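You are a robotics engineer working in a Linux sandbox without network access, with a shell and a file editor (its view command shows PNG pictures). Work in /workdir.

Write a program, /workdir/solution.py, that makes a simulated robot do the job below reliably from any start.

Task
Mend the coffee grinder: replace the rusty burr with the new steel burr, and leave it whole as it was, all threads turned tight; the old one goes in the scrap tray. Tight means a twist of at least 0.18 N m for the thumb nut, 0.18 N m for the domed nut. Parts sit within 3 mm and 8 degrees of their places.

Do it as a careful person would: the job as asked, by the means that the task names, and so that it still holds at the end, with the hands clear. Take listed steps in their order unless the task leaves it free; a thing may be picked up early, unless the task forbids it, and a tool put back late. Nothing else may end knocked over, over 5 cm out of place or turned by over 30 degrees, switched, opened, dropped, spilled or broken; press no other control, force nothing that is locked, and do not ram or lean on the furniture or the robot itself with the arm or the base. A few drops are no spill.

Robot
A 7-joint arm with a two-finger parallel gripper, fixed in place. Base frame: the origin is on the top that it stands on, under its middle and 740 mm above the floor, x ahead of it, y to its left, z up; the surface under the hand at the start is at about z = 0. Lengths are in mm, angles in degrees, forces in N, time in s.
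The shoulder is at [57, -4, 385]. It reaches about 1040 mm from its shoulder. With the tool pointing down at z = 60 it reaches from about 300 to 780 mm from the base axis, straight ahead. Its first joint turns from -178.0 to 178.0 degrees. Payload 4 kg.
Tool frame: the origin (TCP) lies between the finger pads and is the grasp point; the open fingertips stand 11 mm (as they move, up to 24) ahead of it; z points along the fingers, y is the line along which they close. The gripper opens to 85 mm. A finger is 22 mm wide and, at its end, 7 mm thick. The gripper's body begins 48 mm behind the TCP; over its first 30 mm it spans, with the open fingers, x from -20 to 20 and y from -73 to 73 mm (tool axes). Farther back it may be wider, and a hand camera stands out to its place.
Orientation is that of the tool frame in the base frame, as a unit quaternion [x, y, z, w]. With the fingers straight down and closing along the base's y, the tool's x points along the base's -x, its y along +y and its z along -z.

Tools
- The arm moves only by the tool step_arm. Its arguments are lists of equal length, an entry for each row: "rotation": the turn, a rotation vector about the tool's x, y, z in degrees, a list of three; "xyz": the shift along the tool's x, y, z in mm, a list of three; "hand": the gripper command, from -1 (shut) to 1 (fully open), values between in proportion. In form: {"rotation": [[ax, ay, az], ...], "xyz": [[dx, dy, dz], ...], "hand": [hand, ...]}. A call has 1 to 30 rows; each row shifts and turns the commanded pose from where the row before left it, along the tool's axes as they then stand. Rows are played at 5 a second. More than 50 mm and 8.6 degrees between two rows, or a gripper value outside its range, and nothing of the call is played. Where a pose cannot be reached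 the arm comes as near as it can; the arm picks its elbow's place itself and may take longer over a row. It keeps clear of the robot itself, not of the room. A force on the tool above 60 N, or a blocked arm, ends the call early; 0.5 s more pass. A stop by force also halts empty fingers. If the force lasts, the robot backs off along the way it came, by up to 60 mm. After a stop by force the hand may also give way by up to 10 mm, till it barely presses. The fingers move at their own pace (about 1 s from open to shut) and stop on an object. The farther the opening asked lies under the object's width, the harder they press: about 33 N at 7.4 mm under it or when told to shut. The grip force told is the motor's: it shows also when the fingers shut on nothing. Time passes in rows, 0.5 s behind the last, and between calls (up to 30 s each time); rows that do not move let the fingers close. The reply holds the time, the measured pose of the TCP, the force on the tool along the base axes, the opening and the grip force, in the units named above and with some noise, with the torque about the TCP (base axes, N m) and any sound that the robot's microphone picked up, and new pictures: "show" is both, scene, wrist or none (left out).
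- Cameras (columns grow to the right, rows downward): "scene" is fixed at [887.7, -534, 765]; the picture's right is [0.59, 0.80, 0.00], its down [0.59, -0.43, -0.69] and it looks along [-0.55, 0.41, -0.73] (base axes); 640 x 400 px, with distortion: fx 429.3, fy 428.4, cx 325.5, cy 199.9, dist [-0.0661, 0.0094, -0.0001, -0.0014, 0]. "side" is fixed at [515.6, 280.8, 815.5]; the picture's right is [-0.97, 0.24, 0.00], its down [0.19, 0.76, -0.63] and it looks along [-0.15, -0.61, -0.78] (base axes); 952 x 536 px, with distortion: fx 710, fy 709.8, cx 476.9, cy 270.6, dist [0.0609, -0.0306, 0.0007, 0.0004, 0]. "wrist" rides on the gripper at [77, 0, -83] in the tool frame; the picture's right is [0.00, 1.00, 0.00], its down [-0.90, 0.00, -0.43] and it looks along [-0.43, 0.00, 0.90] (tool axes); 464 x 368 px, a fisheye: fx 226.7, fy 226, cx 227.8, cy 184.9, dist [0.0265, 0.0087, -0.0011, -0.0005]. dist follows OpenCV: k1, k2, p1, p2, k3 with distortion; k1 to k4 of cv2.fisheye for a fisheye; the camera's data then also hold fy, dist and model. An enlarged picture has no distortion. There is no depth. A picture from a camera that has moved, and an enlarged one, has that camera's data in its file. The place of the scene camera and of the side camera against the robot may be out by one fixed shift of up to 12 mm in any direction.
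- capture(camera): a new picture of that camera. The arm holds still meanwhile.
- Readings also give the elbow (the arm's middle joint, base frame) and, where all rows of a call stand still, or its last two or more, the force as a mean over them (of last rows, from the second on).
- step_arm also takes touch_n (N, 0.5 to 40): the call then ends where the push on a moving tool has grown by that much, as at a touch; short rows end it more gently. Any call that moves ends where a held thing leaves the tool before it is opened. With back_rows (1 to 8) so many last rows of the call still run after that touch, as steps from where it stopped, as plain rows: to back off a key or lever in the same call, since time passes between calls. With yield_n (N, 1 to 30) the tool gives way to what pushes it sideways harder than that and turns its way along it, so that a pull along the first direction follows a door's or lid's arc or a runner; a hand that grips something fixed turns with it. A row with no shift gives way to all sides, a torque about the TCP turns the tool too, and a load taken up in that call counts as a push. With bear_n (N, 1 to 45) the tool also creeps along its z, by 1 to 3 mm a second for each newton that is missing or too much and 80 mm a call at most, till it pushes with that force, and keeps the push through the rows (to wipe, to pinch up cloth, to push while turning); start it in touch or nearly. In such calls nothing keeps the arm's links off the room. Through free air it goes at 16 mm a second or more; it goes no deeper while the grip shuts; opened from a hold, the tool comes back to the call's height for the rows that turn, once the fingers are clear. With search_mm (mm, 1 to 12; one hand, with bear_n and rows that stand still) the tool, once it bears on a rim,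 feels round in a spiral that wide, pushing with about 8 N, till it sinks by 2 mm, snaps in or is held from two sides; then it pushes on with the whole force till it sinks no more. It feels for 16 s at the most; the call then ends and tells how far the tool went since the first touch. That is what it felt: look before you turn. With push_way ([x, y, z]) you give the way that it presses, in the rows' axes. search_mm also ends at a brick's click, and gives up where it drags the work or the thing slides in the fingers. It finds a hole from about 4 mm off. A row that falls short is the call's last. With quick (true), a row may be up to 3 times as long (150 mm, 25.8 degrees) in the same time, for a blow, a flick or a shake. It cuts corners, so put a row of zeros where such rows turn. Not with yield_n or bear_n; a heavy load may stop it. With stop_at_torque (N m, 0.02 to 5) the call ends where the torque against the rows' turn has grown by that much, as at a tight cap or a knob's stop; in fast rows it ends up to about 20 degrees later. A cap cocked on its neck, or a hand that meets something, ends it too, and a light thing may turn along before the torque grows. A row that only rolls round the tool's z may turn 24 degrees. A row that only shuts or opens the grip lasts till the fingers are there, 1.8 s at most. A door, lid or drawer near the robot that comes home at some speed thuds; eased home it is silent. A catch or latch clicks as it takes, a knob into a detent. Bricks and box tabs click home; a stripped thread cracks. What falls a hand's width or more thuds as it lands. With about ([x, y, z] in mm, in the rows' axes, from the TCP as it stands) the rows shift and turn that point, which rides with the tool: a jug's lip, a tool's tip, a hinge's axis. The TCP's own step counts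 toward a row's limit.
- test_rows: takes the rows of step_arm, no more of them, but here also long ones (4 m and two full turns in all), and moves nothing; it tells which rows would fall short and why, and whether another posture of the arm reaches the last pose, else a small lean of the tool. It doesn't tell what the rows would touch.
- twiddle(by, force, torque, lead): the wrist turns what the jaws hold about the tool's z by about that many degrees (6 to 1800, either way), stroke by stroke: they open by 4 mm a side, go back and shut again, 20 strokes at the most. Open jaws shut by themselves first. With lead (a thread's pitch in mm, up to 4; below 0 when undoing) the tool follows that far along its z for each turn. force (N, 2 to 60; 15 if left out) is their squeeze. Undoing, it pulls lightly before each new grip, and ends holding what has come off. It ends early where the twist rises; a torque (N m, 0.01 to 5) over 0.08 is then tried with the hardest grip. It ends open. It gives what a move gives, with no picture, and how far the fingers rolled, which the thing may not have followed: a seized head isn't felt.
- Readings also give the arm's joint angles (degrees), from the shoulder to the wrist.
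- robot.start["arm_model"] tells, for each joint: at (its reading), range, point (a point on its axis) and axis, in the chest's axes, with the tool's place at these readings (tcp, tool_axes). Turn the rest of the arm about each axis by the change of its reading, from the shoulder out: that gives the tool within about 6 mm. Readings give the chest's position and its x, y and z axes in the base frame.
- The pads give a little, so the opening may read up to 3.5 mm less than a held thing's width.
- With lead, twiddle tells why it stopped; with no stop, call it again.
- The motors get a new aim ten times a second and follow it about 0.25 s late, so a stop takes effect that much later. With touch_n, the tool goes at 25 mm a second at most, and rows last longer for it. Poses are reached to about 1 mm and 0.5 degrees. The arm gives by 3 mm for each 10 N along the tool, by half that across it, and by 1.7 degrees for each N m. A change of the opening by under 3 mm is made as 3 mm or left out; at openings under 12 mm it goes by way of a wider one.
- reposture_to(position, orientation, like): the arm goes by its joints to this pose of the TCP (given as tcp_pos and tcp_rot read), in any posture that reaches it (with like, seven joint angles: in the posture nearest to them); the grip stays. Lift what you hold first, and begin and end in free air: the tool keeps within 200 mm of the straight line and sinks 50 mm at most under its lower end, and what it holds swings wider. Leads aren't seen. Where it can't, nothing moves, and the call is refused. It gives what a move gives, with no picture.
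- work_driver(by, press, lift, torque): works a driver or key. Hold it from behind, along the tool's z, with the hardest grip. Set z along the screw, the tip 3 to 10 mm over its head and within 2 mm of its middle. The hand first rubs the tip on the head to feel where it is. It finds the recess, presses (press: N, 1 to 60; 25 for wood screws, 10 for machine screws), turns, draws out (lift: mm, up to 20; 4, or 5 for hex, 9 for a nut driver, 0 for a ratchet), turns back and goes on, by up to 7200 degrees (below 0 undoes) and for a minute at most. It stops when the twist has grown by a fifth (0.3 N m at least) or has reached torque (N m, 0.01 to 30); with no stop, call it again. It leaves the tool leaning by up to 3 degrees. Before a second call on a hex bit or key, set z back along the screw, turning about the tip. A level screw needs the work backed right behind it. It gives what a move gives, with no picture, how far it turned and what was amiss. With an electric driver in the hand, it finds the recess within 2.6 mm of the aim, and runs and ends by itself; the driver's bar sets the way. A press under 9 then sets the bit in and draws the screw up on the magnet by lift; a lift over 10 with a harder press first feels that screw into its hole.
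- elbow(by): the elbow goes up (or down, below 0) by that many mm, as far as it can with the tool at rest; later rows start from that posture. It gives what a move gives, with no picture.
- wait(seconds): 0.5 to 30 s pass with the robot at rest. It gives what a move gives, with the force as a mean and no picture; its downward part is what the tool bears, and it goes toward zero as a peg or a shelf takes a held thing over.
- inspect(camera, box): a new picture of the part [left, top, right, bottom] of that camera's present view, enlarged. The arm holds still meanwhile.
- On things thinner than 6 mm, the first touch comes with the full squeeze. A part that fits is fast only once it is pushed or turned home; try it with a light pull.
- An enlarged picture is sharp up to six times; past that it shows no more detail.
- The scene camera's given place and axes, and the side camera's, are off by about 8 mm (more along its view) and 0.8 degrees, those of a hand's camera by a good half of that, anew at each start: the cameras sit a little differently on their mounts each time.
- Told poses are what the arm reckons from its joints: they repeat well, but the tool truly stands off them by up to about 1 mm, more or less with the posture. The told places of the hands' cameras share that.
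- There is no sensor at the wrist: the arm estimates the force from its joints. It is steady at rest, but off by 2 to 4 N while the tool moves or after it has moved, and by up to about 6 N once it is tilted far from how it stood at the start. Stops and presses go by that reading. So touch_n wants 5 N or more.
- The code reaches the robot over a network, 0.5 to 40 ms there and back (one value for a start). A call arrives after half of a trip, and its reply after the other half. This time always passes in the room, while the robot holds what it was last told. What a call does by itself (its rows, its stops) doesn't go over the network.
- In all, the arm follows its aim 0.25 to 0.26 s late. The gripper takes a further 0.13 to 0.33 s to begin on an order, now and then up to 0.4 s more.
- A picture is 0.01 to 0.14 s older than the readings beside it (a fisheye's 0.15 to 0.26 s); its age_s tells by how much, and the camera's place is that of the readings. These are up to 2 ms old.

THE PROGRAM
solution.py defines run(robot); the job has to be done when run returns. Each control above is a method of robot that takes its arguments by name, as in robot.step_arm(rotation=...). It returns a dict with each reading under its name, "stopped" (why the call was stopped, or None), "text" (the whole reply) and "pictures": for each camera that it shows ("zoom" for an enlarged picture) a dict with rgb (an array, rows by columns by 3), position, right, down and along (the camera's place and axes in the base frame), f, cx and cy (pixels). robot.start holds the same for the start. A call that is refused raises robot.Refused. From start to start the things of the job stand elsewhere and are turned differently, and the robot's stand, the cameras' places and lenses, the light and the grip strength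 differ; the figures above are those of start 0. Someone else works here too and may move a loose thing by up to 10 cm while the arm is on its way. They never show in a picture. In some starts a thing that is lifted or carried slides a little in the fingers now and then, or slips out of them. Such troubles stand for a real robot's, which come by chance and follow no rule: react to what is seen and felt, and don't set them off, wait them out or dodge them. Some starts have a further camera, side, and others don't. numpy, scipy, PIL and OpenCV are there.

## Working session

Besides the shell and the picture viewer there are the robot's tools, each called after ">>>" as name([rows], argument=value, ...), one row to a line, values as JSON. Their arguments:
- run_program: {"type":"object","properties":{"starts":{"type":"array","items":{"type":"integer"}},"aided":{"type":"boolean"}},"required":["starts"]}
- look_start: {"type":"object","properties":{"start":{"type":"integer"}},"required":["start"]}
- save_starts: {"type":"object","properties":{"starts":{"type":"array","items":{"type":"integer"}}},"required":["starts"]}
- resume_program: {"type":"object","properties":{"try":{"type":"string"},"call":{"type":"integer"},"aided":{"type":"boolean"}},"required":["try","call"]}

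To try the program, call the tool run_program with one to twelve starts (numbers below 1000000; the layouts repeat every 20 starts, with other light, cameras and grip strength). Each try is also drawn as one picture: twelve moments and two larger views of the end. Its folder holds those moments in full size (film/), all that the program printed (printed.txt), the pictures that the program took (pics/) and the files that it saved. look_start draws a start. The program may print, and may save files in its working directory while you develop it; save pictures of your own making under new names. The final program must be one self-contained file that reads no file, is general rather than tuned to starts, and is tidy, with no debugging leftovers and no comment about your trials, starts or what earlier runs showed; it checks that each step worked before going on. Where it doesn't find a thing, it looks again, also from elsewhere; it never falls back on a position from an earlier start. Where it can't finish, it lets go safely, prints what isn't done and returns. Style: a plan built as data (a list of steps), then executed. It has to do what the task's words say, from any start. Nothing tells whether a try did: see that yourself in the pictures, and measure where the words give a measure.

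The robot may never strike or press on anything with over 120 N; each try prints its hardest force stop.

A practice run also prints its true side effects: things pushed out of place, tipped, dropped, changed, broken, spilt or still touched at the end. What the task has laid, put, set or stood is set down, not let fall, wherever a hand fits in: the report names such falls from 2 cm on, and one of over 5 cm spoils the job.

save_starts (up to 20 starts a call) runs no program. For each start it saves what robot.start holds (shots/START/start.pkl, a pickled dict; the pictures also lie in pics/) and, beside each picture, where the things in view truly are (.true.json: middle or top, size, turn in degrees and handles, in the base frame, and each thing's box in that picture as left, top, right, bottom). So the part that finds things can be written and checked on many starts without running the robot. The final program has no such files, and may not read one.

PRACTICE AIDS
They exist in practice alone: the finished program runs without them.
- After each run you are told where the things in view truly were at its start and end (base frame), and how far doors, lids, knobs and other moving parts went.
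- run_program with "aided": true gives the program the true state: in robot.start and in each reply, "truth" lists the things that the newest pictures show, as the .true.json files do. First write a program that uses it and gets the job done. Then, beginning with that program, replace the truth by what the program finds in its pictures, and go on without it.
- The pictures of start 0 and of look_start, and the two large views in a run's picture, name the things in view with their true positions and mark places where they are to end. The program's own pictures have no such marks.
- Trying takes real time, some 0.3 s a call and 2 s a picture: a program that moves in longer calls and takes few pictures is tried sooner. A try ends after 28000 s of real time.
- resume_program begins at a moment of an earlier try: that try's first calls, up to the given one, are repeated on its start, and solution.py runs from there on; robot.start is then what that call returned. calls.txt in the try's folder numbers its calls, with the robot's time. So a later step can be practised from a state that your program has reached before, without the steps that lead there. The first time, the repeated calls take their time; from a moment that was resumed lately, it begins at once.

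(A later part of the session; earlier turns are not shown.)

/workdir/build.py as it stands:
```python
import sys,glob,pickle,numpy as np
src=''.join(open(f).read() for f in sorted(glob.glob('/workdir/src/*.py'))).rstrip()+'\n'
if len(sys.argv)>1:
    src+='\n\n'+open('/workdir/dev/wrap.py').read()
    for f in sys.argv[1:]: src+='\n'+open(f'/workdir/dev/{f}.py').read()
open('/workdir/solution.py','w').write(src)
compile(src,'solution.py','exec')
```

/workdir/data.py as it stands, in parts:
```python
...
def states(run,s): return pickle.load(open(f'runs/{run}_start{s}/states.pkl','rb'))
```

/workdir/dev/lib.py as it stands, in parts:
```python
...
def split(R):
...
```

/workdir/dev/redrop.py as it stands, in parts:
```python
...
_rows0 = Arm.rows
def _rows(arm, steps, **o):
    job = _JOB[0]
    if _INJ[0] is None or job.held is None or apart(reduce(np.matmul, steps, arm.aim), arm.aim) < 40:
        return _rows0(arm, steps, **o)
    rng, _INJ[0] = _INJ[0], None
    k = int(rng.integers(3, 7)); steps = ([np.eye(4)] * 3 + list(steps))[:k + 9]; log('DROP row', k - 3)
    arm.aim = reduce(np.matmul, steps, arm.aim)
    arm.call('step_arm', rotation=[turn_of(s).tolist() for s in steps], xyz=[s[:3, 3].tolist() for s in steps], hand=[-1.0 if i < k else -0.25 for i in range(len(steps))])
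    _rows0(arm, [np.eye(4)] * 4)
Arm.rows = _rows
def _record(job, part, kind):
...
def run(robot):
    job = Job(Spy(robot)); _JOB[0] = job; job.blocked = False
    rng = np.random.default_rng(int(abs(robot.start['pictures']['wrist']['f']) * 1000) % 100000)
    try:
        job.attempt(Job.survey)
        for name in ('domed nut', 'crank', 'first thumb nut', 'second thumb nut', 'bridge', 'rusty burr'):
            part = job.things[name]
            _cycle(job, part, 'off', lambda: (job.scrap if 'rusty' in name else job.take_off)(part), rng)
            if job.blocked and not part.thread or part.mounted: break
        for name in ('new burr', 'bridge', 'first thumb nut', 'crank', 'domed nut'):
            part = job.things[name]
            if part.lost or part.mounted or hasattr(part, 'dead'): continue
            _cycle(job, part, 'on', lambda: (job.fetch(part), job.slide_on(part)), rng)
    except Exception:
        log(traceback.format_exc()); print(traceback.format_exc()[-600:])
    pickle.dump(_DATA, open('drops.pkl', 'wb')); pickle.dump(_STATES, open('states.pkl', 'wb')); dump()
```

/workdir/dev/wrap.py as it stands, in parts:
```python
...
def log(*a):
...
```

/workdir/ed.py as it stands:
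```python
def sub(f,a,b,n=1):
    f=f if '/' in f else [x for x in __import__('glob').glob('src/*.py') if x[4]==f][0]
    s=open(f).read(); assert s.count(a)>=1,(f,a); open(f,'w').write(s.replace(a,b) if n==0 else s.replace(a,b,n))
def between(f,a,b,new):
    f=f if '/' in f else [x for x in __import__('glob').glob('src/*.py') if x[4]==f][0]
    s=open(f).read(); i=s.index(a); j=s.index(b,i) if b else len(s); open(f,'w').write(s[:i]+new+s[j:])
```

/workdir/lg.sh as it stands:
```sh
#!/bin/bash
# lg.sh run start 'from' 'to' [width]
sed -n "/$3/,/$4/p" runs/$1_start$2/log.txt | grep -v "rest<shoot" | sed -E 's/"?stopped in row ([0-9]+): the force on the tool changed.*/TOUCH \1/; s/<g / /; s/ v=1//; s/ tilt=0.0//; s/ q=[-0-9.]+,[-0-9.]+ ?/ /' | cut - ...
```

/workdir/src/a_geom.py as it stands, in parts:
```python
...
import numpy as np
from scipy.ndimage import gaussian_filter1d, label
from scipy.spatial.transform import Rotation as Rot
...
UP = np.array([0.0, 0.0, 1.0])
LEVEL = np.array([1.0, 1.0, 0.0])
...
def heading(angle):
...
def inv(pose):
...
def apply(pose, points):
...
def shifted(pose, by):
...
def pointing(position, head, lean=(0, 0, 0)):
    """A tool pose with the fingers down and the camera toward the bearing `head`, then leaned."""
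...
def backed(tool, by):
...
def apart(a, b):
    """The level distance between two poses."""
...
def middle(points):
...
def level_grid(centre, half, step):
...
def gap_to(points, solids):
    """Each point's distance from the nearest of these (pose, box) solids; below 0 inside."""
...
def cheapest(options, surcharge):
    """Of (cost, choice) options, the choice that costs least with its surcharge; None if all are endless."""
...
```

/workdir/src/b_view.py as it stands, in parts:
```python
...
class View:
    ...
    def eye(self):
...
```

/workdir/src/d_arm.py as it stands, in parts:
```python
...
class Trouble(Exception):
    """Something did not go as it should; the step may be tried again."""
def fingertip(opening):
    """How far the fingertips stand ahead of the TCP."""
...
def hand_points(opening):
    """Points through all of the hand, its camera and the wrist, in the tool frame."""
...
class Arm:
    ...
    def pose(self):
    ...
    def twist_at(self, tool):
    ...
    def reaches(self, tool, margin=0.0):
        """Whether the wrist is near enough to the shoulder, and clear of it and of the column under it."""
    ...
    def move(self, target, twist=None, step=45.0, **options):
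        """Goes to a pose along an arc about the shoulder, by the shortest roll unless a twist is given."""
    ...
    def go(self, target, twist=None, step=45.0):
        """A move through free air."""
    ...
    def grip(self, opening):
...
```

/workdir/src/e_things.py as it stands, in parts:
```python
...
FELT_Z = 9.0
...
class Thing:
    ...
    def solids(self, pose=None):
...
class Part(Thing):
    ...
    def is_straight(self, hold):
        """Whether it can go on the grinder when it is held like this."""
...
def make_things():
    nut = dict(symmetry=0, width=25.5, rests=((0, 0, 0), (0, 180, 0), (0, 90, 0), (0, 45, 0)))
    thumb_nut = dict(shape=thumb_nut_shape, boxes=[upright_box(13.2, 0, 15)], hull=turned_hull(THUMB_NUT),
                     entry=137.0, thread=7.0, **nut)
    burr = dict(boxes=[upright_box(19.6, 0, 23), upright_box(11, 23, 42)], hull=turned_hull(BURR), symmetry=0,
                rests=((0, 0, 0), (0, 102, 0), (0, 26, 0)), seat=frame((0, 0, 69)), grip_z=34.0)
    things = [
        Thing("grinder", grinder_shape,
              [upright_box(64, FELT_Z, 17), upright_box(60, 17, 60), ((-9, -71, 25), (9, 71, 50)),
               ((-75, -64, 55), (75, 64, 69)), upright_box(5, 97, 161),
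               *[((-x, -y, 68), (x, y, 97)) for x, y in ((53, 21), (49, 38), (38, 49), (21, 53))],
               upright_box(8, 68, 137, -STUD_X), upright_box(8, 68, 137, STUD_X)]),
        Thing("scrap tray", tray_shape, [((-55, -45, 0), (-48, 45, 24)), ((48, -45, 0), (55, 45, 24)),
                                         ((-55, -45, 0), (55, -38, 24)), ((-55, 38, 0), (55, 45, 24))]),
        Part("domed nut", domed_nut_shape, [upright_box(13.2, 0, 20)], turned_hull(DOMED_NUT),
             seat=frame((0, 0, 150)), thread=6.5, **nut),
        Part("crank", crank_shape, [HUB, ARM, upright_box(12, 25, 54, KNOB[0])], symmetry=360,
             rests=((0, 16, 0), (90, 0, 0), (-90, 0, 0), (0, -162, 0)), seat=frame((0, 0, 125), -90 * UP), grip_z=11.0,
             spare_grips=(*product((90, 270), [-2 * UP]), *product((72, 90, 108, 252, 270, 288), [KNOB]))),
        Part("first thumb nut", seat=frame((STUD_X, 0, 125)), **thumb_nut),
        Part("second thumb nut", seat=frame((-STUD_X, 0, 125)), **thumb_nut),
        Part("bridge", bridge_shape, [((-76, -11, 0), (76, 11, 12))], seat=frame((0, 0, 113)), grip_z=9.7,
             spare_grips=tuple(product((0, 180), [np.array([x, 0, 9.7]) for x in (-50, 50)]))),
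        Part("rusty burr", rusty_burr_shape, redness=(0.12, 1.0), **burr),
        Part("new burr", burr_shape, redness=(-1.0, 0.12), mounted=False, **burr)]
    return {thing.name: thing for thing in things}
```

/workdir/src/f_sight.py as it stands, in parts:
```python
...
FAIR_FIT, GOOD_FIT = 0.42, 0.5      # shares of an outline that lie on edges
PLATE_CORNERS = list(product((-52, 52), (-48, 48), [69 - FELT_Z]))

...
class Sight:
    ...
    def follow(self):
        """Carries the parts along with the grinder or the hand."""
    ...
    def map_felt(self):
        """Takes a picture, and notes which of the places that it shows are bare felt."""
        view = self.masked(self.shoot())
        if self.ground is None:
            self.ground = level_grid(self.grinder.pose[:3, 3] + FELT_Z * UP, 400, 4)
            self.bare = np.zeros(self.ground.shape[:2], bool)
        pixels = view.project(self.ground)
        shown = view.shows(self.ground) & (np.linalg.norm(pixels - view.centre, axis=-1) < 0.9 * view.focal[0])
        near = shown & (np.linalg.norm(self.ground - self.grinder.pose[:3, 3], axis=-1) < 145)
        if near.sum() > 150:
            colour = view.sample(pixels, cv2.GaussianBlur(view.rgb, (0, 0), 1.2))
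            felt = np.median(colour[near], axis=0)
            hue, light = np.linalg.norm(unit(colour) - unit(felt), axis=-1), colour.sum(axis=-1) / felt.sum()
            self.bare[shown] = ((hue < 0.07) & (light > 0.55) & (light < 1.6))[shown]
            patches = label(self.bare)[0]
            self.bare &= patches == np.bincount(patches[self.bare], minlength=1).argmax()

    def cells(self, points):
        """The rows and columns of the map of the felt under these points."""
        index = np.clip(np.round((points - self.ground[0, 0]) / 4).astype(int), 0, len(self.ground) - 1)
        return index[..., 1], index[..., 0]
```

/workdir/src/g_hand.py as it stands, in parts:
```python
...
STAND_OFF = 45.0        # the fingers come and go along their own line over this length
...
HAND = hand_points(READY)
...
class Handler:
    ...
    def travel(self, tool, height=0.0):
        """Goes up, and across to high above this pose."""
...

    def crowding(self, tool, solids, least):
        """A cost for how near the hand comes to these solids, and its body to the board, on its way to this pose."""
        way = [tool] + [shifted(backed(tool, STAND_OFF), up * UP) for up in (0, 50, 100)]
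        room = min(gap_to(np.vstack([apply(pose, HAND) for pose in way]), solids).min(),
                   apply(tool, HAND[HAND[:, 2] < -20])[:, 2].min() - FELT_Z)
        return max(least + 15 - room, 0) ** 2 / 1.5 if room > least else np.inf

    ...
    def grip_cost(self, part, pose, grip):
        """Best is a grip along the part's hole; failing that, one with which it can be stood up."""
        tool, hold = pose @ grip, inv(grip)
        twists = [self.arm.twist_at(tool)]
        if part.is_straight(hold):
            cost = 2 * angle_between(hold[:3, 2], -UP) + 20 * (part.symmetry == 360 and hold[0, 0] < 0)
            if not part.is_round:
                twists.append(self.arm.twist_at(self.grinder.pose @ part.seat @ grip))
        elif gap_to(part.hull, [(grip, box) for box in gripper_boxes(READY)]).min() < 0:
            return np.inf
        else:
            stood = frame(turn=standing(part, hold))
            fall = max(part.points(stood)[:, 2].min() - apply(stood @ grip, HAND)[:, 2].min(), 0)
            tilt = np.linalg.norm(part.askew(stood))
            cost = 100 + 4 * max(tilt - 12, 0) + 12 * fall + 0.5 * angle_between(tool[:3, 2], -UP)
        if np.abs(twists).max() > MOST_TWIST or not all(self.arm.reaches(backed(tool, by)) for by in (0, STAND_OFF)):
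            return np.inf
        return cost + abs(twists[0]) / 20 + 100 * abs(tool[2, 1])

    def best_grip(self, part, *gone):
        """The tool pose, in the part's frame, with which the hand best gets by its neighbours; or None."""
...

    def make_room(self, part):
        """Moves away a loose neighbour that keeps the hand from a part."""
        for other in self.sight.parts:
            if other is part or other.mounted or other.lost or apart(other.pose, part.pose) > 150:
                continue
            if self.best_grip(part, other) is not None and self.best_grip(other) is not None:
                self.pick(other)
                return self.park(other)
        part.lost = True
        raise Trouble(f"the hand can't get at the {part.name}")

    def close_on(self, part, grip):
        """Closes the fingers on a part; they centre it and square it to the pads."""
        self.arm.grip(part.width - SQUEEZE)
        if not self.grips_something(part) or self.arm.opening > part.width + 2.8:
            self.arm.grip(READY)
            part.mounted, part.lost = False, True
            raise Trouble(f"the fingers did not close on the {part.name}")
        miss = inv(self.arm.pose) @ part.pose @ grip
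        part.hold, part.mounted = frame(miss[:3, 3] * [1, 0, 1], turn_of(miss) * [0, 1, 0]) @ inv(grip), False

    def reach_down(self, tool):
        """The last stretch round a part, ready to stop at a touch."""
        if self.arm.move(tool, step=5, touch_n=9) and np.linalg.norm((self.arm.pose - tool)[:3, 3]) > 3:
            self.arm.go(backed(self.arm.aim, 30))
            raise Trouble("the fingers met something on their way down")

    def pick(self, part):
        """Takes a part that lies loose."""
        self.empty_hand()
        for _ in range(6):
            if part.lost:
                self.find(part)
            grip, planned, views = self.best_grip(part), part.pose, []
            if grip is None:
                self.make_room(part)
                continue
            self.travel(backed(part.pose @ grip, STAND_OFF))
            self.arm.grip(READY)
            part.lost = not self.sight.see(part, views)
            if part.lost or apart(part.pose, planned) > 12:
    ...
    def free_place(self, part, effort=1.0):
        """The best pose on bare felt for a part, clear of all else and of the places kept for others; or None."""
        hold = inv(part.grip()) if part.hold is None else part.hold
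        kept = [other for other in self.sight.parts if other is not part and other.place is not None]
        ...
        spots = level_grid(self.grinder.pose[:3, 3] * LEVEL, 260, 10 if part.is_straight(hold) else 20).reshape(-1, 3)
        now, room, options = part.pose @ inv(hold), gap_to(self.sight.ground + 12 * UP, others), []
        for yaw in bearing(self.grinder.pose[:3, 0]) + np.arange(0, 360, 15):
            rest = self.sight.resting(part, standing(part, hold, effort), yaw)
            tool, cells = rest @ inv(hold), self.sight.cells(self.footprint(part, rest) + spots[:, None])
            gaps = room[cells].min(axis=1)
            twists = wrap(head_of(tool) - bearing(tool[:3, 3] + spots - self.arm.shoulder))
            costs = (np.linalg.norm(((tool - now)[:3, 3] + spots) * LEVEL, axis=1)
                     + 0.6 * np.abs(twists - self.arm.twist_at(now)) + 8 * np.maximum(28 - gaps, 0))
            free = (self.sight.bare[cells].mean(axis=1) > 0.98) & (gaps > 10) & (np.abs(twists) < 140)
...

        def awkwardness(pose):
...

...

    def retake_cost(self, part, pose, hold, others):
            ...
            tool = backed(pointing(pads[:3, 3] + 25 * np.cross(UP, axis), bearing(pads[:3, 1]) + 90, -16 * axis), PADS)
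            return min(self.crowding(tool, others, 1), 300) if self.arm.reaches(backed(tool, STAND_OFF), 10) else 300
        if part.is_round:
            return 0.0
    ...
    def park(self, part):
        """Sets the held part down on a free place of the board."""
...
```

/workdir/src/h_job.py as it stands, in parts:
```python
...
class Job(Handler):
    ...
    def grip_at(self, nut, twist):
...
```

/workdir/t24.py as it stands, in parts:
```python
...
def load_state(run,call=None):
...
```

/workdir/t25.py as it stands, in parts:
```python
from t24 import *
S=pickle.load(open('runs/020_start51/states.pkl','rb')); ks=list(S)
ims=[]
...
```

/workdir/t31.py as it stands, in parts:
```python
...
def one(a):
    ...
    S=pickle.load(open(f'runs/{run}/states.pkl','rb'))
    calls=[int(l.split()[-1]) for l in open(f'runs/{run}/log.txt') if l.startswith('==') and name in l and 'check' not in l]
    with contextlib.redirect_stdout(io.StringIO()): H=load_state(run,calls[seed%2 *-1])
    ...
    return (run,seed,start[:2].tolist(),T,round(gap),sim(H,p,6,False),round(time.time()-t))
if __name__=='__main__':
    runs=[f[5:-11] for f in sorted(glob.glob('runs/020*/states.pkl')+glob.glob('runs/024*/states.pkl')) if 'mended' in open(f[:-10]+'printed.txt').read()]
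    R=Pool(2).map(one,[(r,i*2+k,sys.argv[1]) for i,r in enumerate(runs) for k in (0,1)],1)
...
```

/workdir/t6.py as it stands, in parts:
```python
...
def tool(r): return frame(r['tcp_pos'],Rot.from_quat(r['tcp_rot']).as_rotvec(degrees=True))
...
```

```bash
cd /workdir && cat t31.txt | tail -n +21; pkill -f t31.py; cat > /tmp/e7.py <<'E'
from ed import *
sub('g','''            return min(self.crowding(tool, others, 1), 300) if self.arm.reaches(backed(tool, STAND_OFF), 10) else 300''','''            return min(self.crowding(tool, others, 1), 900) if self.arm.reaches(backed(tool, STAND_OFF), 10) else 900''')
sub('g','4 * max(tilt - 12, 0) + 12 * fall','4 * max(tilt - 6, 0) + 12 * fall')
sub('g','''        now, room, options = part.pose @ inv(hold), gap_to(self.sight.ground + 12 * UP, others), []
''','''        now, room, options = part.pose @ inv(hold), gap_to(self.sight.ground + 12 * UP, others), []
        inland = distance_transform_edt(binary_fill_holes(self.sight.bare), CELL)[self.sight.cells(spots)]
        may_roll_off = 3 * np.maximum(80 - inland, 0) * part.is_round
''')
sub('g','''LEVEL, axis=1)
                     + 0.6''','''LEVEL, axis=1) + may_roll_off
                     + 0.6''')
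sub('a','from scipy.ndimage import gaussian_filter1d, label','from scipy.ndimage import binary_fill_holes, distance_transform_edt, gaussian_filter1d, label')
sub('f','''PLATE_CORNERS =''','''CELL = 4.0                          # the width of a cell in the map of the felt
PLATE_CORNERS =''')
sub('f','FELT_Z * UP, 400, 4)','FELT_Z * UP, 400, CELL)')
sub('f','self.ground[0, 0]) / 4)','self.ground[0, 0]) / CELL)')
E
PYTHONPATH=/workdir python3 /tmp/e7.py; awk 'length>120' src/*.py; cat > t33.py <<'E'
from t31 import *
def plan(run):
    calls=[int(l.split()[-1]) for l in open(f'runs/{run}/log.txt') if l.startswith('== take_off domed')]
    with contextlib.redirect_stdout(io.StringIO()): H=load_state(run,calls[0])
    G=H.grinder.pose; out=[]
    for n in ('domed nut','crank','first thumb nut','second thumb nut','bridge'):
        p=H.things[n]; H.sight.follow(); g=H.grip_at(p,-150) if p.thread else H.best_grip(p); tool=shifted(p.pose@g,50*UP)
        H.arm.reading=dict(tcp_pos=tool[:3,3],tcp_rot=Rot.from_matrix(tool[:3,:3]).as_quat(),opening=22); p.hold=inv(g); p.mounted=False
        t=time.time(); P=H.free_place(p); out.append(round(time.time()-t)); p.hold=None; p.place=None
        if P is None: out.append(n+' NONE'); p.lost=True
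        else: p.pose=P
    for n in ('new burr','bridge','first thumb nut','second thumb nut','crank','domed nut'):
        p=H.things[n]; g=H.best_grip(p)
        if g is None or not p.is_straight(inv(g)): out.append(n+' nogrip')
    grid=apply(G,level_grid(12*UP,280,2)); im=np.repeat((H.sight.bare[H.sight.cells(grid)]*100).astype(np.uint8)[...,None],3,2)
    for t,c in zip(H.things.values(),[(255,128,0),(0,0,255),(255,0,255),(255,255,255),(0,255,255),(0,255,0),(30,30,30),(0,0,100),(200,200,200)]): im[gap_to(grid,t.solids() or H.tray.solids())<2]=c
    return (run,out),im[::-1][25:-25]
if __name__=='__main__':
    runs=[f[5:-11] for f in sorted(glob.glob('runs/020*/states.pkl')+glob.glob('runs/024*/states.pkl'))][:21]; runs.remove('020_start51')
    R=Pool(2).map(plan,runs,1); print([r[0] for r in R]); ims=[r[1] for r in R]
    cv2.imwrite('v/a.png',np.vstack([np.hstack(ims[i:i+5]) for i in range(0,20,5)]))
E
OMP_NUM_THREADS=1 python3 t33.py
```

```text
new burr
Counter({('ok', 1): 13, ('ok', 2): 12, ('nogrip', 0): 11, ('many', 6): 1, ('ok', 3): 1}) 46
('020_start38', 5, [30.0, -90.0], 102, 2, ('nogrip', 0), 3)
('020_start41', 10, [-108.0, 33.0], 102, 20, ('many', 6), 46)
('020_start41', 11, [-100.0, -35.0], 102, 8, ('nogrip', 0), 3)
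('020_start42', 12, [103.0, 77.0], 102, 4, ('nogrip', 0), 4)
('020_start42', 13, [41.0, -90.0], 102, 3, ('nogrip', 0), 3)
('020_start48', 17, [-99.0, -42.0], 102, 11, ('nogrip', 0), 5)
('020_start49', 18, [-97.0, -78.0], 102, 8, ('nogrip', 0), 5)
('024_start45', 22, [58.0, -96.0], 102, 9, ('nogrip', 0), 2)
('024_start52', 27, [124.0, -52.0], 102, 5, ('nogrip', 0), 4)
('024_start54', 31, [-93.0, -29.0], 102, 16, ('nogrip', 0), 6)
('024_start55', 33, [102.0, -56.0], 102, 14, ('nogrip', 0), 3)
('024_start61', 35, [-131.0, -52.0], 102, 38, ('nogrip', 0), 3)
[('020_start36', [5, 3, 6, 10, 2]), ('020_start37', [1, 1, 1, 3, 2]), ('020_start38', [1, 1, 1, 3, 2]), ('020_start39', [3, 2, 1, 5, 1]), ('020_start40', [1, 1, 1, 1, 2]), ('020_start41', [2, 2, 2, 2, 1]), ('020_start42', [2, 2, 1, 5, 4]), ('020_start43', [1, 1, 1, 1, 2]), ('020_start48', [1, 1, 1, 1, 2]), ('020_start49', [1, 3, 1, 1, 1]), ('020_start50', [0, 1, 0, 1, 2]), ('024_start44', [1, 1, 1, 1, 2]), ('024_start45', [10, 1, 1, 4, 1]), ('024_start46', [2, 2, 3, 3, 1]), ('024_start47', [3, 2, 1, 1, 1]), ('024_start52', [3, 4, 1, 2, 2]), ('024_start53', [5, 2, 3, 3, 1]), ('024_start54', [1, 2, 2, 1, 2]), ('024_start55', [5, 1, 1, 3, 1]), ('024_start61', [2, 2, 2, 2, 1])]
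```

View /workdir/v/a.png

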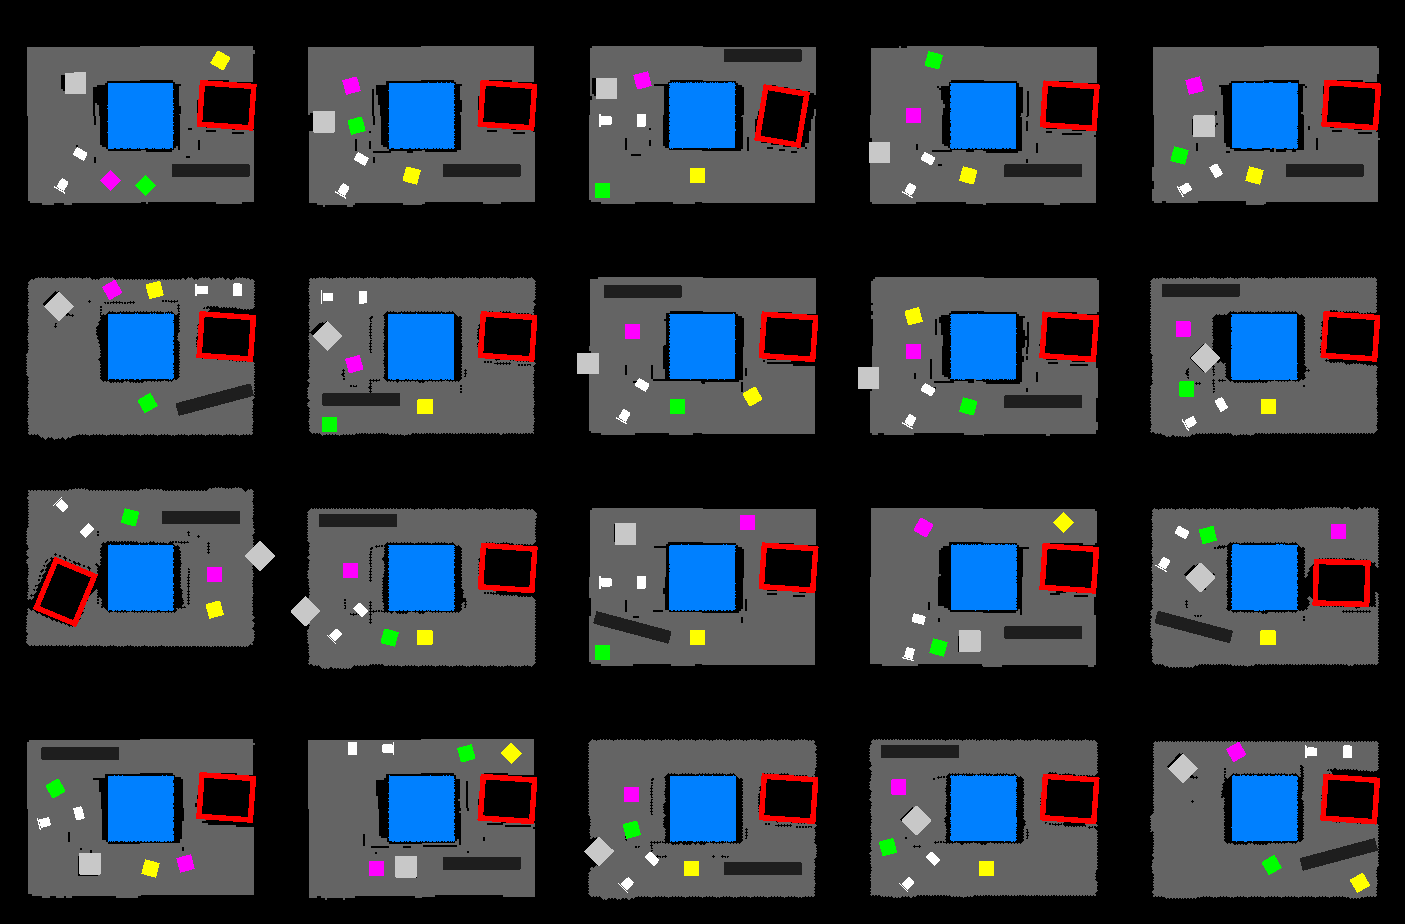

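```bash
cd /workdir && cp -r src src_029.bak && cat > /tmp/e8.py <<'E'
from ed import *
sub('g','''    def crowding(self, tool, solids, least):''','''    def crowding(self, tool, solids, least, hand=HAND):''')
sub('g','''        room = min(gap_to(np.vstack([apply(pose, HAND) for pose in way]), solids).min(),
                   apply(tool, HAND[HAND[:, 2] < -20])[:, 2].min() - FELT_Z)''','''        room = min(gap_to(np.vstack([apply(pose, hand) for pose in way]), solids).min(),
                   apply(tool, hand[hand[:, 2] < -20])[:, 2].min() - FELT_Z)''')
between('g','    def make_room(','    def close_on(','''    def make_room(self, part):
        """Moves away a loose neighbour that keeps the hand from a part, or else draws the part itself clear."""
        for other in self.sight.parts:
            if other is part or other.mounted or other.lost or apart(other.pose, part.pose) > 150:
                continue
            if self.best_grip(part, other) is not None and self.best_grip(other) is not None:
                self.pick(other)
                return self.park(other)
        others = self.sight.solids(part)
        pull = cheapest(self.pulls(part, others),
                        lambda pull: sum(self.crowding(tool, others, 1, hand_points(pull[0])) for tool in pull[1:]))
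        part.lost = True
        if pull is None:
            raise Trouble(f"the hand can't get at the {part.name}")
        self.draw(*pull)

    def pulls(self, part, others):
        """The (opening, first pose, last pose) with which any grip round its middle draws a part to a roomier spot."""
        points = part.points()
        by = max((50 * heading(way) for way in range(0, 360, 15)),
                 key=lambda by: sum(gap_to(points + share * by, others).min() for share in (0.2, 0.5, 1.0)))
        for head, pitch, aside in product(range(0, 360, 10), range(-24, 25, 8), (0, -6, 6)):
            across = heading(head + 90)
            opening = np.ptp(points @ across) + 8
            tips = middle(points) * LEVEL + aside * heading(head) + (points[:, 2].min() + 2 + abs(pitch) / 5) * UP
            tool = backed(pointing(tips, head, pitch * across), fingertip(opening))
            way = (backed(tool, STAND_OFF), tool, shifted(tool, by))
            if opening < 70 and abs(self.arm.twist_at(tool)) < 150 and all(map(self.arm.reaches, way)):
                yield opening + abs(pitch) + 6 * abs(aside), (opening, *way[1:])

    def draw(self, opening, first, last):
        """Takes hold of what lies at the first pose, slides it along to the last one and lets go."""
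        self.travel(backed(first, STAND_OFF))
        self.arm.grip(opening)
        self.arm.go(backed(first, STAND_OFF))
        self.reach_down(first)
        self.arm.grip(10)
        self.arm.move(last, step=5, touch_n=12)
        self.arm.grip(opening)
        self.arm.go(backed(self.arm.aim, STAND_OFF), step=15)

''')
E
PYTHONPATH=/workdir python3 /tmp/e8.py; awk 'length>120' src/*.py; cat > t34.py <<'E'
import t31,sys
from t31 import *
def sim2(H,p,n,v):
    o=H.sight.solids(p); t=time.time()
    pull=cheapest(H.pulls(p,o),lambda pull: sum(H.crowding(tool,o,1,hand_points(pull[0])) for tool in pull[1:]))
    if pull is None: return None
    by=(pull[2]-pull[1])[:3,3]; c=round(H.crowding(pull[1],o,1,hand_points(pull[0]))); p.pose=shifted(p.pose,by)
    return round(pull[0]),c,round(gap_to(p.points(),o).min()),H.best_grip(p) is not None
t31.sim=sim2
C=[('domed nut','020_start36:0 020_start48:16 020_start49:19 024_start54:31 024_start71:36 024_start45:23'),('new burr','020_start38:5 020_start41:11 020_start42:12 020_start42:13 020_start48:17 020_start49:18 024_start45:22 024_start52:27 024_start54:31 024_start55:33 024_start61:35'),('crank','020_start41:10 020_start48:16 024_start61:34 024_start61:35')]
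A=[(a.split(':')[0],int(a.split(':')[1]),n) for n,l in C for a in l.split()]
for a,r in zip(A,Pool(2).map(one,A,1)): print(a[2],r)
E
OMP_NUM_THREADS=1 python3 t34.py
```

```text
domed nut ('020_start36', 0, [94.0, 10.0], 90, 8, (29, 103, 12, False), 26)
domed nut ('020_start48', 16, [-58.0, 82.0], 90, 6, (32, 30, 54, True), 16)
domed nut ('020_start49', 19, [109.0, -51.0], 90, 19, None, 3)
domed nut ('024_start54', 31, [84.0, -43.0], 90, 9, None, 15)
domed nut ('024_start71', 36, [93.0, 50.0], 180, 13, None, 14)
domed nut ('024_start45', 23, [68.0, -79.0], 180, 2, None, 4)
new burr ('020_start38', 5, [30.0, -90.0], 102, 2, (56, 142, 51, True), 6)
new burr ('020_start41', 11, [-100.0, -35.0], 102, 8, None, 2)
new burr ('020_start42', 12, [103.0, 77.0], 102, 4, (53, 83, 42, True), 15)
new burr ('020_start42', 13, [41.0, -90.0], 102, 3, None, 5)
new burr ('020_start48', 17, [-99.0, -42.0], 102, 11, None, 16)
new burr ('020_start49', 18, [-97.0, -78.0], 102, 8, (48, 140, 26, True), 18)
new burr ('024_start45', 22, [58.0, -96.0], 102, 9, None, 2)
new burr ('024_start52', 27, [124.0, -52.0], 102, 5, None, 5)
new burr ('024_start54', 31, [-93.0, -29.0], 102, 16, (58, 27, 8, False), 20)
new burr ('024_start55', 33, [102.0, -56.0], 102, 14, None, 3)
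new burr ('024_start61', 35, [-131.0, -52.0], 102, 38, None, 1)
crank ('020_start41', 10, [-73.0, 77.0], 162, 9, None, 2)
crank ('020_start48', 16, [116.0, -33.0], 162, 1, None, 3)
crank ('024_start61', 34, [-177.0, -6.0], 90, 29, (64, 91, 65, True), 2)
crank ('024_start61', 35, [-173.0, -85.0], 90, 53, None, 0)
```

```bash
cd /workdir && cp src/g_hand.py g_hand_pull.py.txt && cp src_029.bak/*.py src/ && python3 - <<'E'
s=open('dev/redrop.py').read()
s=s.replace("hand=[-1.0 if i < k else -0.25","hand=[arm.hand if i < k else -0.25").replace("print(traceback.format_exc()[-600:])","print(traceback.format_exc()[-150:])").replace("% 100000)","% 100000 + 7)")
s=s.replace("    _rows0(arm, [np.eye(4)] * 4)\n","    _rows0(arm, [np.eye(4)] * 4)\n")
open('dev/redrop.py','w').write(s)
E
python3 build.py redrop
```

```text
(no output)
```

>>> run_program(starts=[1,2,5,6,10,13], aided=true)

```text
start 1: the program ran to its end; ended at 2362 s after 1389 calls; force stops 0; side effects: none; picture: runs/029_start1/film.png
truly, at the start (base frame, mm): new steel burr middle [741.0, -225.0, 30.0], turned 171.0 degrees; bridge bar middle [682.0, -53.0, 119.0], turned 135.0 degrees; grinder crank middle [708.0, -27.0, 150.0], turned 135.0 degrees; thumb nut middle [726.0, -97.0, 132.0], turned 135.0 degrees; thumb nut middle [639.0, -9.0, 132.0], turned 135.0 degrees; domed nut middle [682.0, -53.0, 160.0], turned 135.0 degrees; rusty burr middle [682.0, -53.0, 90.0], turned 135.0 degrees; mend scrap top [547.0, 54.0, 13.0], turned 131.0 degrees; yellow t-shirt middle [306.0, 208.0, 22.0], its own corners (two of the hem, then the upper outer ends) [[325.0, 259.0, 3.0], [308.0, 200.0, 2.0], [239.0, 228.0, 1.0], [419.0, 157.0, 1.0]], the middle of its top edge [299.0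, 150.0, 2.0], 22% lying open; scrap tray middle [547.0, 54.0, 21.0], turned 131.0 degrees
truly, at the end (base frame, mm): new steel burr middle [763.0, -189.0, 30.0], turned 143.0 degrees; bridge bar middle [701.0, -25.0, 103.0], turned 124.0 degrees; grinder crank middle [798.0, 81.0, 19.0], turned 126.0 degrees; thumb nut middle [652.0, 194.0, 17.0], turned 98.0 degrees; thumb nut middle [722.0, -208.0, 17.0], turned 96.0 degrees; domed nut middle [1016.0, -144.0, 12.0], turned -92.0 degrees; rusty burr middle [681.0, -57.0, 90.0], turned 135.0 degrees; mend scrap top [547.0, 54.0, 13.0], turned 131.0 degrees; blue coffee grinder middle [681.0, -57.0, 85.0], turned 135.0 degrees; grey project board middle [697.0, -40.0, 5.0], turned 135.0 degrees; scrap tray middle [547.0, 54.0, 21.0], turned 131.0 degrees
223 domed  off [-309,211,10]T0 see0|OK T0 79s
376 crank off [13,-178,19]T156 see156|hand can't get at 616s
581 first  off [61,0,138]T0 see0|OK T0 89s
849 second off [-71,186,8]T180 see180|OK T0 232s
936 bridge off [10,-34,103]T180 is nowhere to be seen 61s
996 new bu on [-143,71,30]T0 see0|fingers met something|see0|fingers met something|see0|fingers met something 30s
1223 first  on [-17,81,17]T180 see180|slipped out of finger|see0|OK T0 271s
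1385 domed  on [-300,-173,12]T89 see90|hand can't get at 178s

start 2: the program ran to its end; ended at 1700 s after 689 calls; force stops 0; side effects: none; picture: runs/029_start2/film.png
truly, at the start (base frame, mm): new steel burr middle [506.0, -93.0, 30.0], turned 79.0 degrees; bridge bar middle [654.0, 25.0, 119.0], turned 45.0 degrees; grinder crank middle [680.0, -1.0, 150.0], turned 45.0 degrees; thumb nut middle [610.0, -19.0, 132.0], turned 45.0 degrees; thumb nut middle [698.0, 69.0, 132.0], turned 45.0 degrees; domed nut middle [654.0, 25.0, 160.0], turned 45.0 degrees; rusty burr middle [654.0, 25.0, 90.0], turned 45.0 degrees; mend scrap top [761.0, 161.0, 13.0], turned 41.0 degrees
truly, at the end (base frame, mm): new steel burr middle [514.0, -45.0, 30.0], turned 102.0 degrees; bridge bar middle [654.0, 25.0, 119.0], turned 45.0 degrees; grinder crank middle [640.0, -30.0, 111.0], turned 6.0 degrees; thumb nut middle [610.0, -19.0, 132.0], turned 45.0 degrees; thumb nut middle [698.0, 69.0, 132.0], turned 45.0 degrees; domed nut middle [634.0, 165.0, 19.0], turned -15.0 degrees; rusty burr middle [654.0, 25.0, 90.0], turned 45.0 degrees; mend scrap top [762.0, 161.0, 13.0], turned 41.0 degrees; scrap tray middle [762.0, 161.0, 21.0], turned 41.0 degrees; blue coffee grinder middle [654.0, 25.0, 85.0], turned 45.0 degrees; grey project board middle [668.0, 11.0, 5.0], turned 45.0 degrees; yellow t-shirt middle [915.0, 401.0, 22.0], its own corners (two of the hem, then the upper outer ends) [[966.0, 382.0, 3.0], [907.0, 400.0, 2.0], [935.0, 468.0, 1.0], [864.0, 289.0, 1.0]], the middle of its top edge [857.0, 409.0, 2.0], 22% lying open
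253 domed  off [-104,-28,19]T0 see6|OK T0 147s
527 crank off [-49,-29,111]T67 is nowhere to be seen 1046s
611 new bu on [-154,27,30]T0 see0|OK T0 65s
689 domed  on [-2,221,10]T0 see0|OK T0 61s

start 5: the program ran to its end; ended at 938 s after 563 calls; force stops 0; side effects: none; picture: runs/029_start5/film.png
truly, at the start (base frame, mm): new steel burr middle [358.0, 326.0, 30.0], turned 90.0 degrees; bridge bar middle [445.0, 480.0, 119.0], turned 90.0 degrees; grinder crank middle [482.0, 480.0, 150.0], turned 90.0 degrees; thumb nut middle [445.0, 418.0, 132.0], turned 90.0 degrees; thumb nut middle [445.0, 542.0, 132.0], turned 90.0 degrees; domed nut middle [445.0, 480.0, 160.0], turned 90.0 degrees; rusty burr middle [445.0, 480.0, 90.0], turned 90.0 degrees; mend scrap top [425.0, 652.0, 13.0], turned 86.0 degrees
truly, at the end (base frame, mm): new steel burr middle [358.0, 326.0, 30.0], turned 74.0 degrees; bridge bar middle [445.0, 480.0, 119.0], turned 90.0 degrees; grinder crank middle [455.0, 320.0, 26.0], turned 0.0 degrees; thumb nut middle [445.0, 418.0, 132.0], turned 90.0 degrees; thumb nut middle [445.0, 542.0, 132.0], turned 90.0 degrees; domed nut middle [433.0, 500.0, 88.0], turned 88.0 degrees; rusty burr middle [445.0, 479.0, 90.0], turned 90.0 degrees; mend scrap top [425.0, 652.0, 13.0], turned 86.0 degrees; blue coffee grinder middle [445.0, 480.0, 85.0], turned 90.0 degrees; grey project board middle [465.0, 480.0, 5.0], turned 90.0 degrees; scrap tray middle [425.0, 652.0, 21.0], turned 86.0 degrees
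283 domed  off [21,12,88]T117 is nowhere to be seen 114s
426 crank off [-3,-163,21]T89 see90|OK T16 330s
482 new bu on [-153,87,30]T0 see0|fingers met something|see0|fingers met something|see0|fingers met something 30s
563 crank on [-146,-22,26]T16 see16|OK T16 94s

start 6: the program ran to its end; ended at 2029 s after 1263 calls; force stops 0; side effects: mend bridge was dropped, not set down; mend crank was dropped, not set down; mend burr was dropped, not set down; picture: runs/029_start6/film.png
truly, at the start (base frame, mm): new steel burr middle [403.0, -122.0, 30.0], turned 156.0 degrees; bridge bar middle [430.0, 5.0, 119.0], turned 0.0 degrees; grinder crank middle [430.0, -32.0, 150.0], turned 0.0 degrees; thumb nut middle [368.0, 5.0, 132.0], turned 0.0 degrees; thumb nut middle [492.0, 5.0, 132.0], turned 0.0 degrees; domed nut middle [430.0, 5.0, 160.0], turned 0.0 degrees; rusty burr middle [430.0, 5.0, 90.0], turned 0.0 degrees; mend scrap top [602.0, 25.0, 13.0], turned -4.0 degrees; blue coffee grinder middle [430.0, 5.0, 85.0], turned 0.0 degrees; scrap tray middle [602.0, 25.0, 21.0], turned -4.0 degrees; grey project board middle [430.0, -15.0, 5.0], turned 0.0 degrees
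truly, at the end (base frame, mm): new steel burr middle [542.0, -123.0, 24.0], turned -28.0 degrees; bridge bar middle [460.0, -85.0, 20.0], turned 8.0 degrees; grinder crank middle [257.0, -114.0, 26.0], turned 16.0 degrees; thumb nut middle [328.0, -104.0, 17.0], turned -135.0 degrees; thumb nut middle [422.0, -21.0, 89.0], turned -47.0 degrees; domed nut middle [316.0, 75.0, 19.0], turned -80.0 degrees; rusty burr middle [427.0, 5.0, 90.0], turned 0.0 degrees; mend scrap top [602.0, 25.0, 13.0], turned -4.0 degrees; blue coffee grinder middle [427.0, 5.0, 85.0], turned 1.0 degrees; grey project board middle [430.0, -15.0, 5.0], turned 0.0 degrees; scrap tray middle [602.0, 25.0, 21.0], turned -4.0 degrees
263 domed  off [-73,223,9]T0 see0|OK T0 62s
397 crank off [-153,-87,20]T90 see90|OK T16 322s
607 first  off [-6,-24,88]T126 see90|hand can't get at 98s
803 second off [-73,-57,77]T0 see0|OK T0 80s
917 bridge off [32,-91,20]T90 is nowhere to be seen 131s
1036 new bu on [113,-130,23]T102 see0|fingers did not close|see0|fingers did not close|see0|fingers did not close 67s
1186 crank on [-130,-144,20]T90 see90|OK T16 336s
1263 domed  on [-86,83,18]T0 see0|OK T0 62s

start 10: the program ran to its end; ended at 606 s after 420 calls; force stops 0; side effects: mend dome on the floor; picture: runs/029_start10/film.png
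truly, at the start (base frame, mm): new steel burr middle [1.0, -268.0, 30.0], turned 34.0 degrees; bridge bar middle [202.0, -407.0, 119.0], turned -45.0 degrees; grinder crank middle [176.0, -432.0, 150.0], turned -45.0 degrees; thumb nut middle [158.0, -363.0, 132.0], turned -45.0 degrees; thumb nut middle [245.0, -450.0, 132.0], turned -45.0 degrees; domed nut middle [202.0, -407.0, 160.0], turned -45.0 degrees; rusty burr middle [202.0, -407.0, 90.0], turned -45.0 degrees; mend scrap top [328.0, -492.0, 13.0], turned 22.0 degrees; blue coffee grinder middle [202.0, -407.0, 85.0], turned -45.0 degrees; grey project board middle [187.0, -421.0, 5.0], turned -45.0 degrees
truly, at the end (base frame, mm): new steel burr middle [16.0, -292.0, 30.0], turned 45.0 degrees; bridge bar middle [211.0, -408.0, 119.0], turned -53.0 degrees; grinder crank middle [212.0, -587.0, 26.0], turned -23.0 degrees; thumb nut middle [174.0, -358.0, 132.0], turned -53.0 degrees; thumb nut middle [248.0, -457.0, 132.0], turned -53.0 degrees; rusty burr middle [212.0, -408.0, 90.0], turned -54.0 degrees; mend scrap top [330.0, -493.0, 13.0], turned 22.0 degrees; scrap tray middle [330.0, -493.0, 21.0], turned 22.0 degrees; blue coffee grinder middle [211.0, -408.0, 85.0], turned -53.0 degrees; grey project board middle [189.0, -421.0, 5.0], turned -45.0 degrees; yellow t-shirt middle [578.0, -667.0, 22.0], its own corners (two of the hem, then the upper outer ends) [[559.0, -719.0, 3.0], [576.0, -660.0, 2.0], [645.0, -688.0, 1.0], [465.0, -617.0, 1.0]], the middle of its top edge [585.0, -610.0, 2.0], 22% lying open
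214 domed  off [98,12,19]T0 see7|robot refused a move:|see0|robot refused a move:|see23|robot refused a move: 73s
Trouble: the robot refused a move: it found no way there; nothing moved.
Trouble: the arm fell short of a pose.
Trouble: the robot refused a move: it found no way there; nothing moved.
crank off no drop
335 new bu on [215,73,30]T0 see0|fingers did not close|see0|fingers did not close|see0|fingers did not close 48s
415 crank on [-125,108,26]T16 see16|OK T16 96s

start 13: the program ran to its end; ended at 2071 s after 1361 calls; force stops 0; side effects: none; picture: runs/029_start13/film.png
truly, at the start (base frame, mm): new steel burr middle [349.0, -162.0, 30.0], turned 173.0 degrees; bridge bar middle [380.0, -45.0, 119.0], turned 0.0 degrees; grinder crank middle [380.0, -82.0, 150.0], turned 0.0 degrees; thumb nut middle [318.0, -45.0, 132.0], turned 0.0 degrees; thumb nut middle [442.0, -45.0, 132.0], turned 0.0 degrees; domed nut middle [380.0, -45.0, 160.0], turned 0.0 degrees; rusty burr middle [380.0, -45.0, 90.0], turned 0.0 degrees; mend scrap top [552.0, -25.0, 13.0], turned -4.0 degrees; blue coffee grinder middle [380.0, -45.0, 85.0], turned 0.0 degrees; grey project board middle [380.0, -65.0, 5.0], turned 0.0 degrees
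truly, at the end (base frame, mm): new steel burr middle [291.0, -126.0, 30.0], turned -159.0 degrees; bridge bar middle [391.0, -94.0, 103.0], turned -9.0 degrees; grinder crank middle [259.0, 52.0, 26.0], turned 107.0 degrees; thumb nut middle [383.0, -27.0, 86.0], turned 174.0 degrees; thumb nut middle [457.0, 66.0, 17.0], turned -31.0 degrees; domed nut middle [278.0, -154.0, 19.0], turned -90.0 degrees; rusty burr middle [377.0, -55.0, 90.0], turned 4.0 degrees; mend scrap top [556.0, -26.0, 13.0], turned -6.0 degrees; blue coffee grinder middle [376.0, -55.0, 85.0], turned 3.0 degrees; grey project board middle [380.0, -66.0, 5.0], turned 0.0 degrees; scrap tray middle [556.0, -26.0, 21.0], turned -6.0 degrees
437 domed  off [-52,-94,21]T137 see45|OK T0 434s
511 crank off [-72,-83,26]T16 see16|arm fell short of a po|see10|arm fell short of a po|see10|arm fell short of a po 104s
707 first  off [91,66,17]T0 see0|OK T0 75s
944 second off [8,27,87]T29 see180|slipped out of finger|see0|OK T29 128s
1059 bridge off [13,-39,103]T180 is nowhere to be seen 107s
1149 new bu on [-91,-68,30]T0 see0|fingers met something|see0|fingers met something|see0|fingers met something 30s
1281 first  on [8,27,86]T29 see0|OK T29 73s
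1361 domed  on [-46,-119,19]T0 see0|OK T0 65s
```

```bash
cd /workdir && ./lg.sh 029 10 "== fetch domed nut off" "== drop crank" 235 | grep -v "fit#\|exam" | sed -E 's/F=\[[^]]*\] T=[-0-9.]* //' | head -24; echo; grep -A60 "== fetch domed nut off" runs/029_start10/log.txt | grep -o "q=[-0-9.]*,[-0-9.]*" | uniq | tr '\n' ' '; echo; ./lg.sh 029 13 "== fetch crank off" "== drop first" 330 | grep -v "fit#\|exam" | sed -E 's/F=\[[^]]*\] T=[-0-9.]* //' | head -14
```

```text
== fetch domed nut off [98,12,19]T0 call 171
172 t=263.8 grip<recover<_cycle n=2  p=[91.7,-305.3,216.4] h=139.3 l=[-0.1,-0.2] o=38.1 
173 t=268.2 go<travel<look_down_on n=19  p=[200.8,-405.9,211.9] h=-70.9 l=[-0.1,0.5] o=38.1 
177 t=270.7 go<travel<look_down_on n=4  p=[137.2,-315.5,289.7] h=-76.2 l=[-0.1,-0.3] o=38.1 
181 t=276.9 go<travel<look_down_on n=13  p=[120.4,-345.4,212.9] h=-180.0 l=[0.2,0.3] o=38.1 
182 t=278.9 tidy_posture<travel<look_down_on elbow {'by': 200} p=[121.2,-345.3,213.3] h=-179.8 l=[0.2,0.3] o=38.1 ['out of reach,approached as far as the arm can: row 1']
185 t=285.7 go<travel<look_down_on n=26  p=[120.6,-344.8,213.2] h=19.9 l=[0.1,0.2] o=38.1 
188 t=289.9 go<travel<look_down_on n=13  p=[121.0,-345.1,213.1] h=-80.0 l=[-0.1,-0.2] o=38.1 
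MADE True ([122.0,-344.0,17.0],7) true {'name': 'domed nut','centre': [123.0,-345.0,19.0],'size': [26.0,25.0,20.0],'yaw': 164.0,'tilt': 0,'foot_top_z': [9.0,29.0]}
194 t=311.6 go<travel<pick n=21  p=[105.3,-331.1,217.2] h=134.8 l=[-9.0,-12.4] o=38.1 
195 t=312.6 grip<pick<_pick n=2  p=[105.3,-331.3,217.2] h=134.8 l=[-8.9,-12.4] o=38.1 
198 t=315.7 go<pick<_pick n=4  p=[105.7,-334.7,73.3] h=134.8 l=[-7.9,-13.4] o=38.1 
201 t=317.8 go<pick<_pick n=1  p=[111.7,-335.8,62.7] h=135.1 l=[-6.7,-10.0] o=38.1 
202 t=319.7 reach_down<pick<_pick n=6 {'touch_n': 9} p=[115.0,-339.4,37.0] h=134.9 l=[-7.2,-10.2] o=38.1 
205 t=321.6 go<settle<pick n=1  p=[113.8,-338.2,39.3] h=135.2 l=[-7.6,-5.5] o=38.1 
206 t=322.4 go<settle<pick n=1  p=[120.6,-337.9,40.1] h=135.6 l=[-7.1,-4.1] o=38.1 
207 t=323.1 go<settle<pick n=1  p=[118.0,-338.9,37.9] h=135.6 l=[-7.3,-3.8] o=38.1 
208 t=324.9 grip<close_on<pick n=2  p=[118.2,-339.1,36.7] h=135.5 l=[-6.7,-3.4] o=25.5 
209 t=325.8 go<pick<_pick n=2  p=[118.1,-335.2,77.5] h=135.1 l=[-5.7,-2.1] o=25.5 
210 t=327.6 go<rise<park n=6  p=[118.8,-336.3,219.2] h=135.1 l=[-5.6,-2.2] o=25.5 
211 t=329.1 go<travel<park n=3  p=[81.7,-296.9,218.3] h=135.5 l=[-5.5,-5.3] o=25.5 
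212 t=330.9 tidy_posture<travel<park elbow {'by': 200} p=[81.9,-297.3,218.3] h=135.5 l=[-5.4,-5.2] o=25.5 ['out of reach,approached as far as the arm can: row 1']
!! Trouble('the robot refused a move: it found no way there; nothing moved') call < tidy_posture < travel < park < _cycle
213 t=332.8 go<travel<park n=5  p=[31.8,-185.9,228.3] h=135.7 l=[15.6,4.2] o=25.5 

q=83.1,-77.4 q=37.6,24.9 q=37.6,24.8 q=49.2,16.4 q=49.1,16.4 q=66.9,-53.3 q=29.0,-81.1 q=29.1,-81.0 q=-25.7,82.3 q=-25.6,82.2 q=2.9,2.8 q=2.9,2.9 q=27.2,-88.2 q=-38.6,-61.1 q=-38.6,-61.2 q=-36.7,-62.0 q=-38.8,-67.3 q=-38.7,-67.2 q=-37.9,-69.7 q=-37.8,-69.1 q=-37.4,-69.3 q=-36.9,-68.3 q=-36.0,-54.4 q=-62.6,-11.9 q=-69.8,-4.2 q=-45.0,23.1 q=-45.2,22.3 q=-52.2,49.7 q=-54.5,63.0 q=-6.8,84.6 q=-32.7,84.5 q=-42.3,82.6 q=-46.6,83.9 q=-46.6,83.8 q=-46.3,83.5 q=-47.4,-97.3 q=-43.7,-94.4 q=-43.7,-94.5 q=-40.4,-101.7 q=-40.3,-101.7 
== fetch crank off [-72,-83,26]T16 call 458
459 t=791.4 grip<recover<_cycle n=2  p=[285.0,47.6,211.4] h=-17.5 l=[-0.6,12.6] o=38.2 
460 t=792.9 go<travel<look_down_on n=4  p=[379.0,-47.4,203.6] h=-8.3 l=[0.4,0.1] o=38.2 
464 t=795.5 go<travel<look_down_on n=4  p=[288.6,0.7,289.8] h=-0.3 l=[-0.1,-0.3] o=38.2 
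469 t=824.4 go<travel<look_down_on n=17  p=[309.1,-131.8,205.0] h=-127.9 l=[0.3,-0.0] o=38.2 
472 t=831.3 go<travel<look_down_on n=26  p=[309.0,-131.5,204.5] h=71.9 l=[0.2,0.1] o=38.2 
473 t=833.5 tidy_posture<travel<look_down_on elbow {'by': 200} p=[309.0,-131.5,204.3] h=72.0 l=[0.2,0.1] o=38.2 ['out of reach,approached as far as the arm can: row 1']
476 t=837.8 go<travel<look_down_on n=13  p=[309.2,-131.4,204.4] h=-28.2 l=[0.1,0.1] o=38.2 
MADE True ([309.0,-132.0,27.0],16) true {'name': 'grinder crank','centre': [309.0,-132.0,26.0],'size': [24.0,95.0,51.0],'yaw': -114.0,'tilt': 16,'foot_top_z': [-11.0,64.0]}
482 t=858.9 go<travel<pick n=17  p=[236.5,-139.4,212.5] h=54.4 l=[28.7,-41.8] o=38.2 
483 t=861.5 tidy_posture<travel<pick elbow {'by': 200} p=[236.1,-138.4,212.3] h=54.3 l=[28.6,-41.9] o=38.2 ['out of reach,approached as far as the arm can: row 1']
484 t=862.5 grip<pick<_pick n=2  p=[236.2,-138.5,212.3] h=54.3 l=[28.6,-41.9] o=38.2 
487 t=865.2 go<pick<_pick n=4  p=[236.3,-136.5,67.6] h=55.5 l=[26.6,-44.7] o=38.2 
490 t=867.3 go<pick<_pick n=1  p=[248.7,-130.4,63.7] h=54.7 l=[27.9,-42.2] o=38.2 
```

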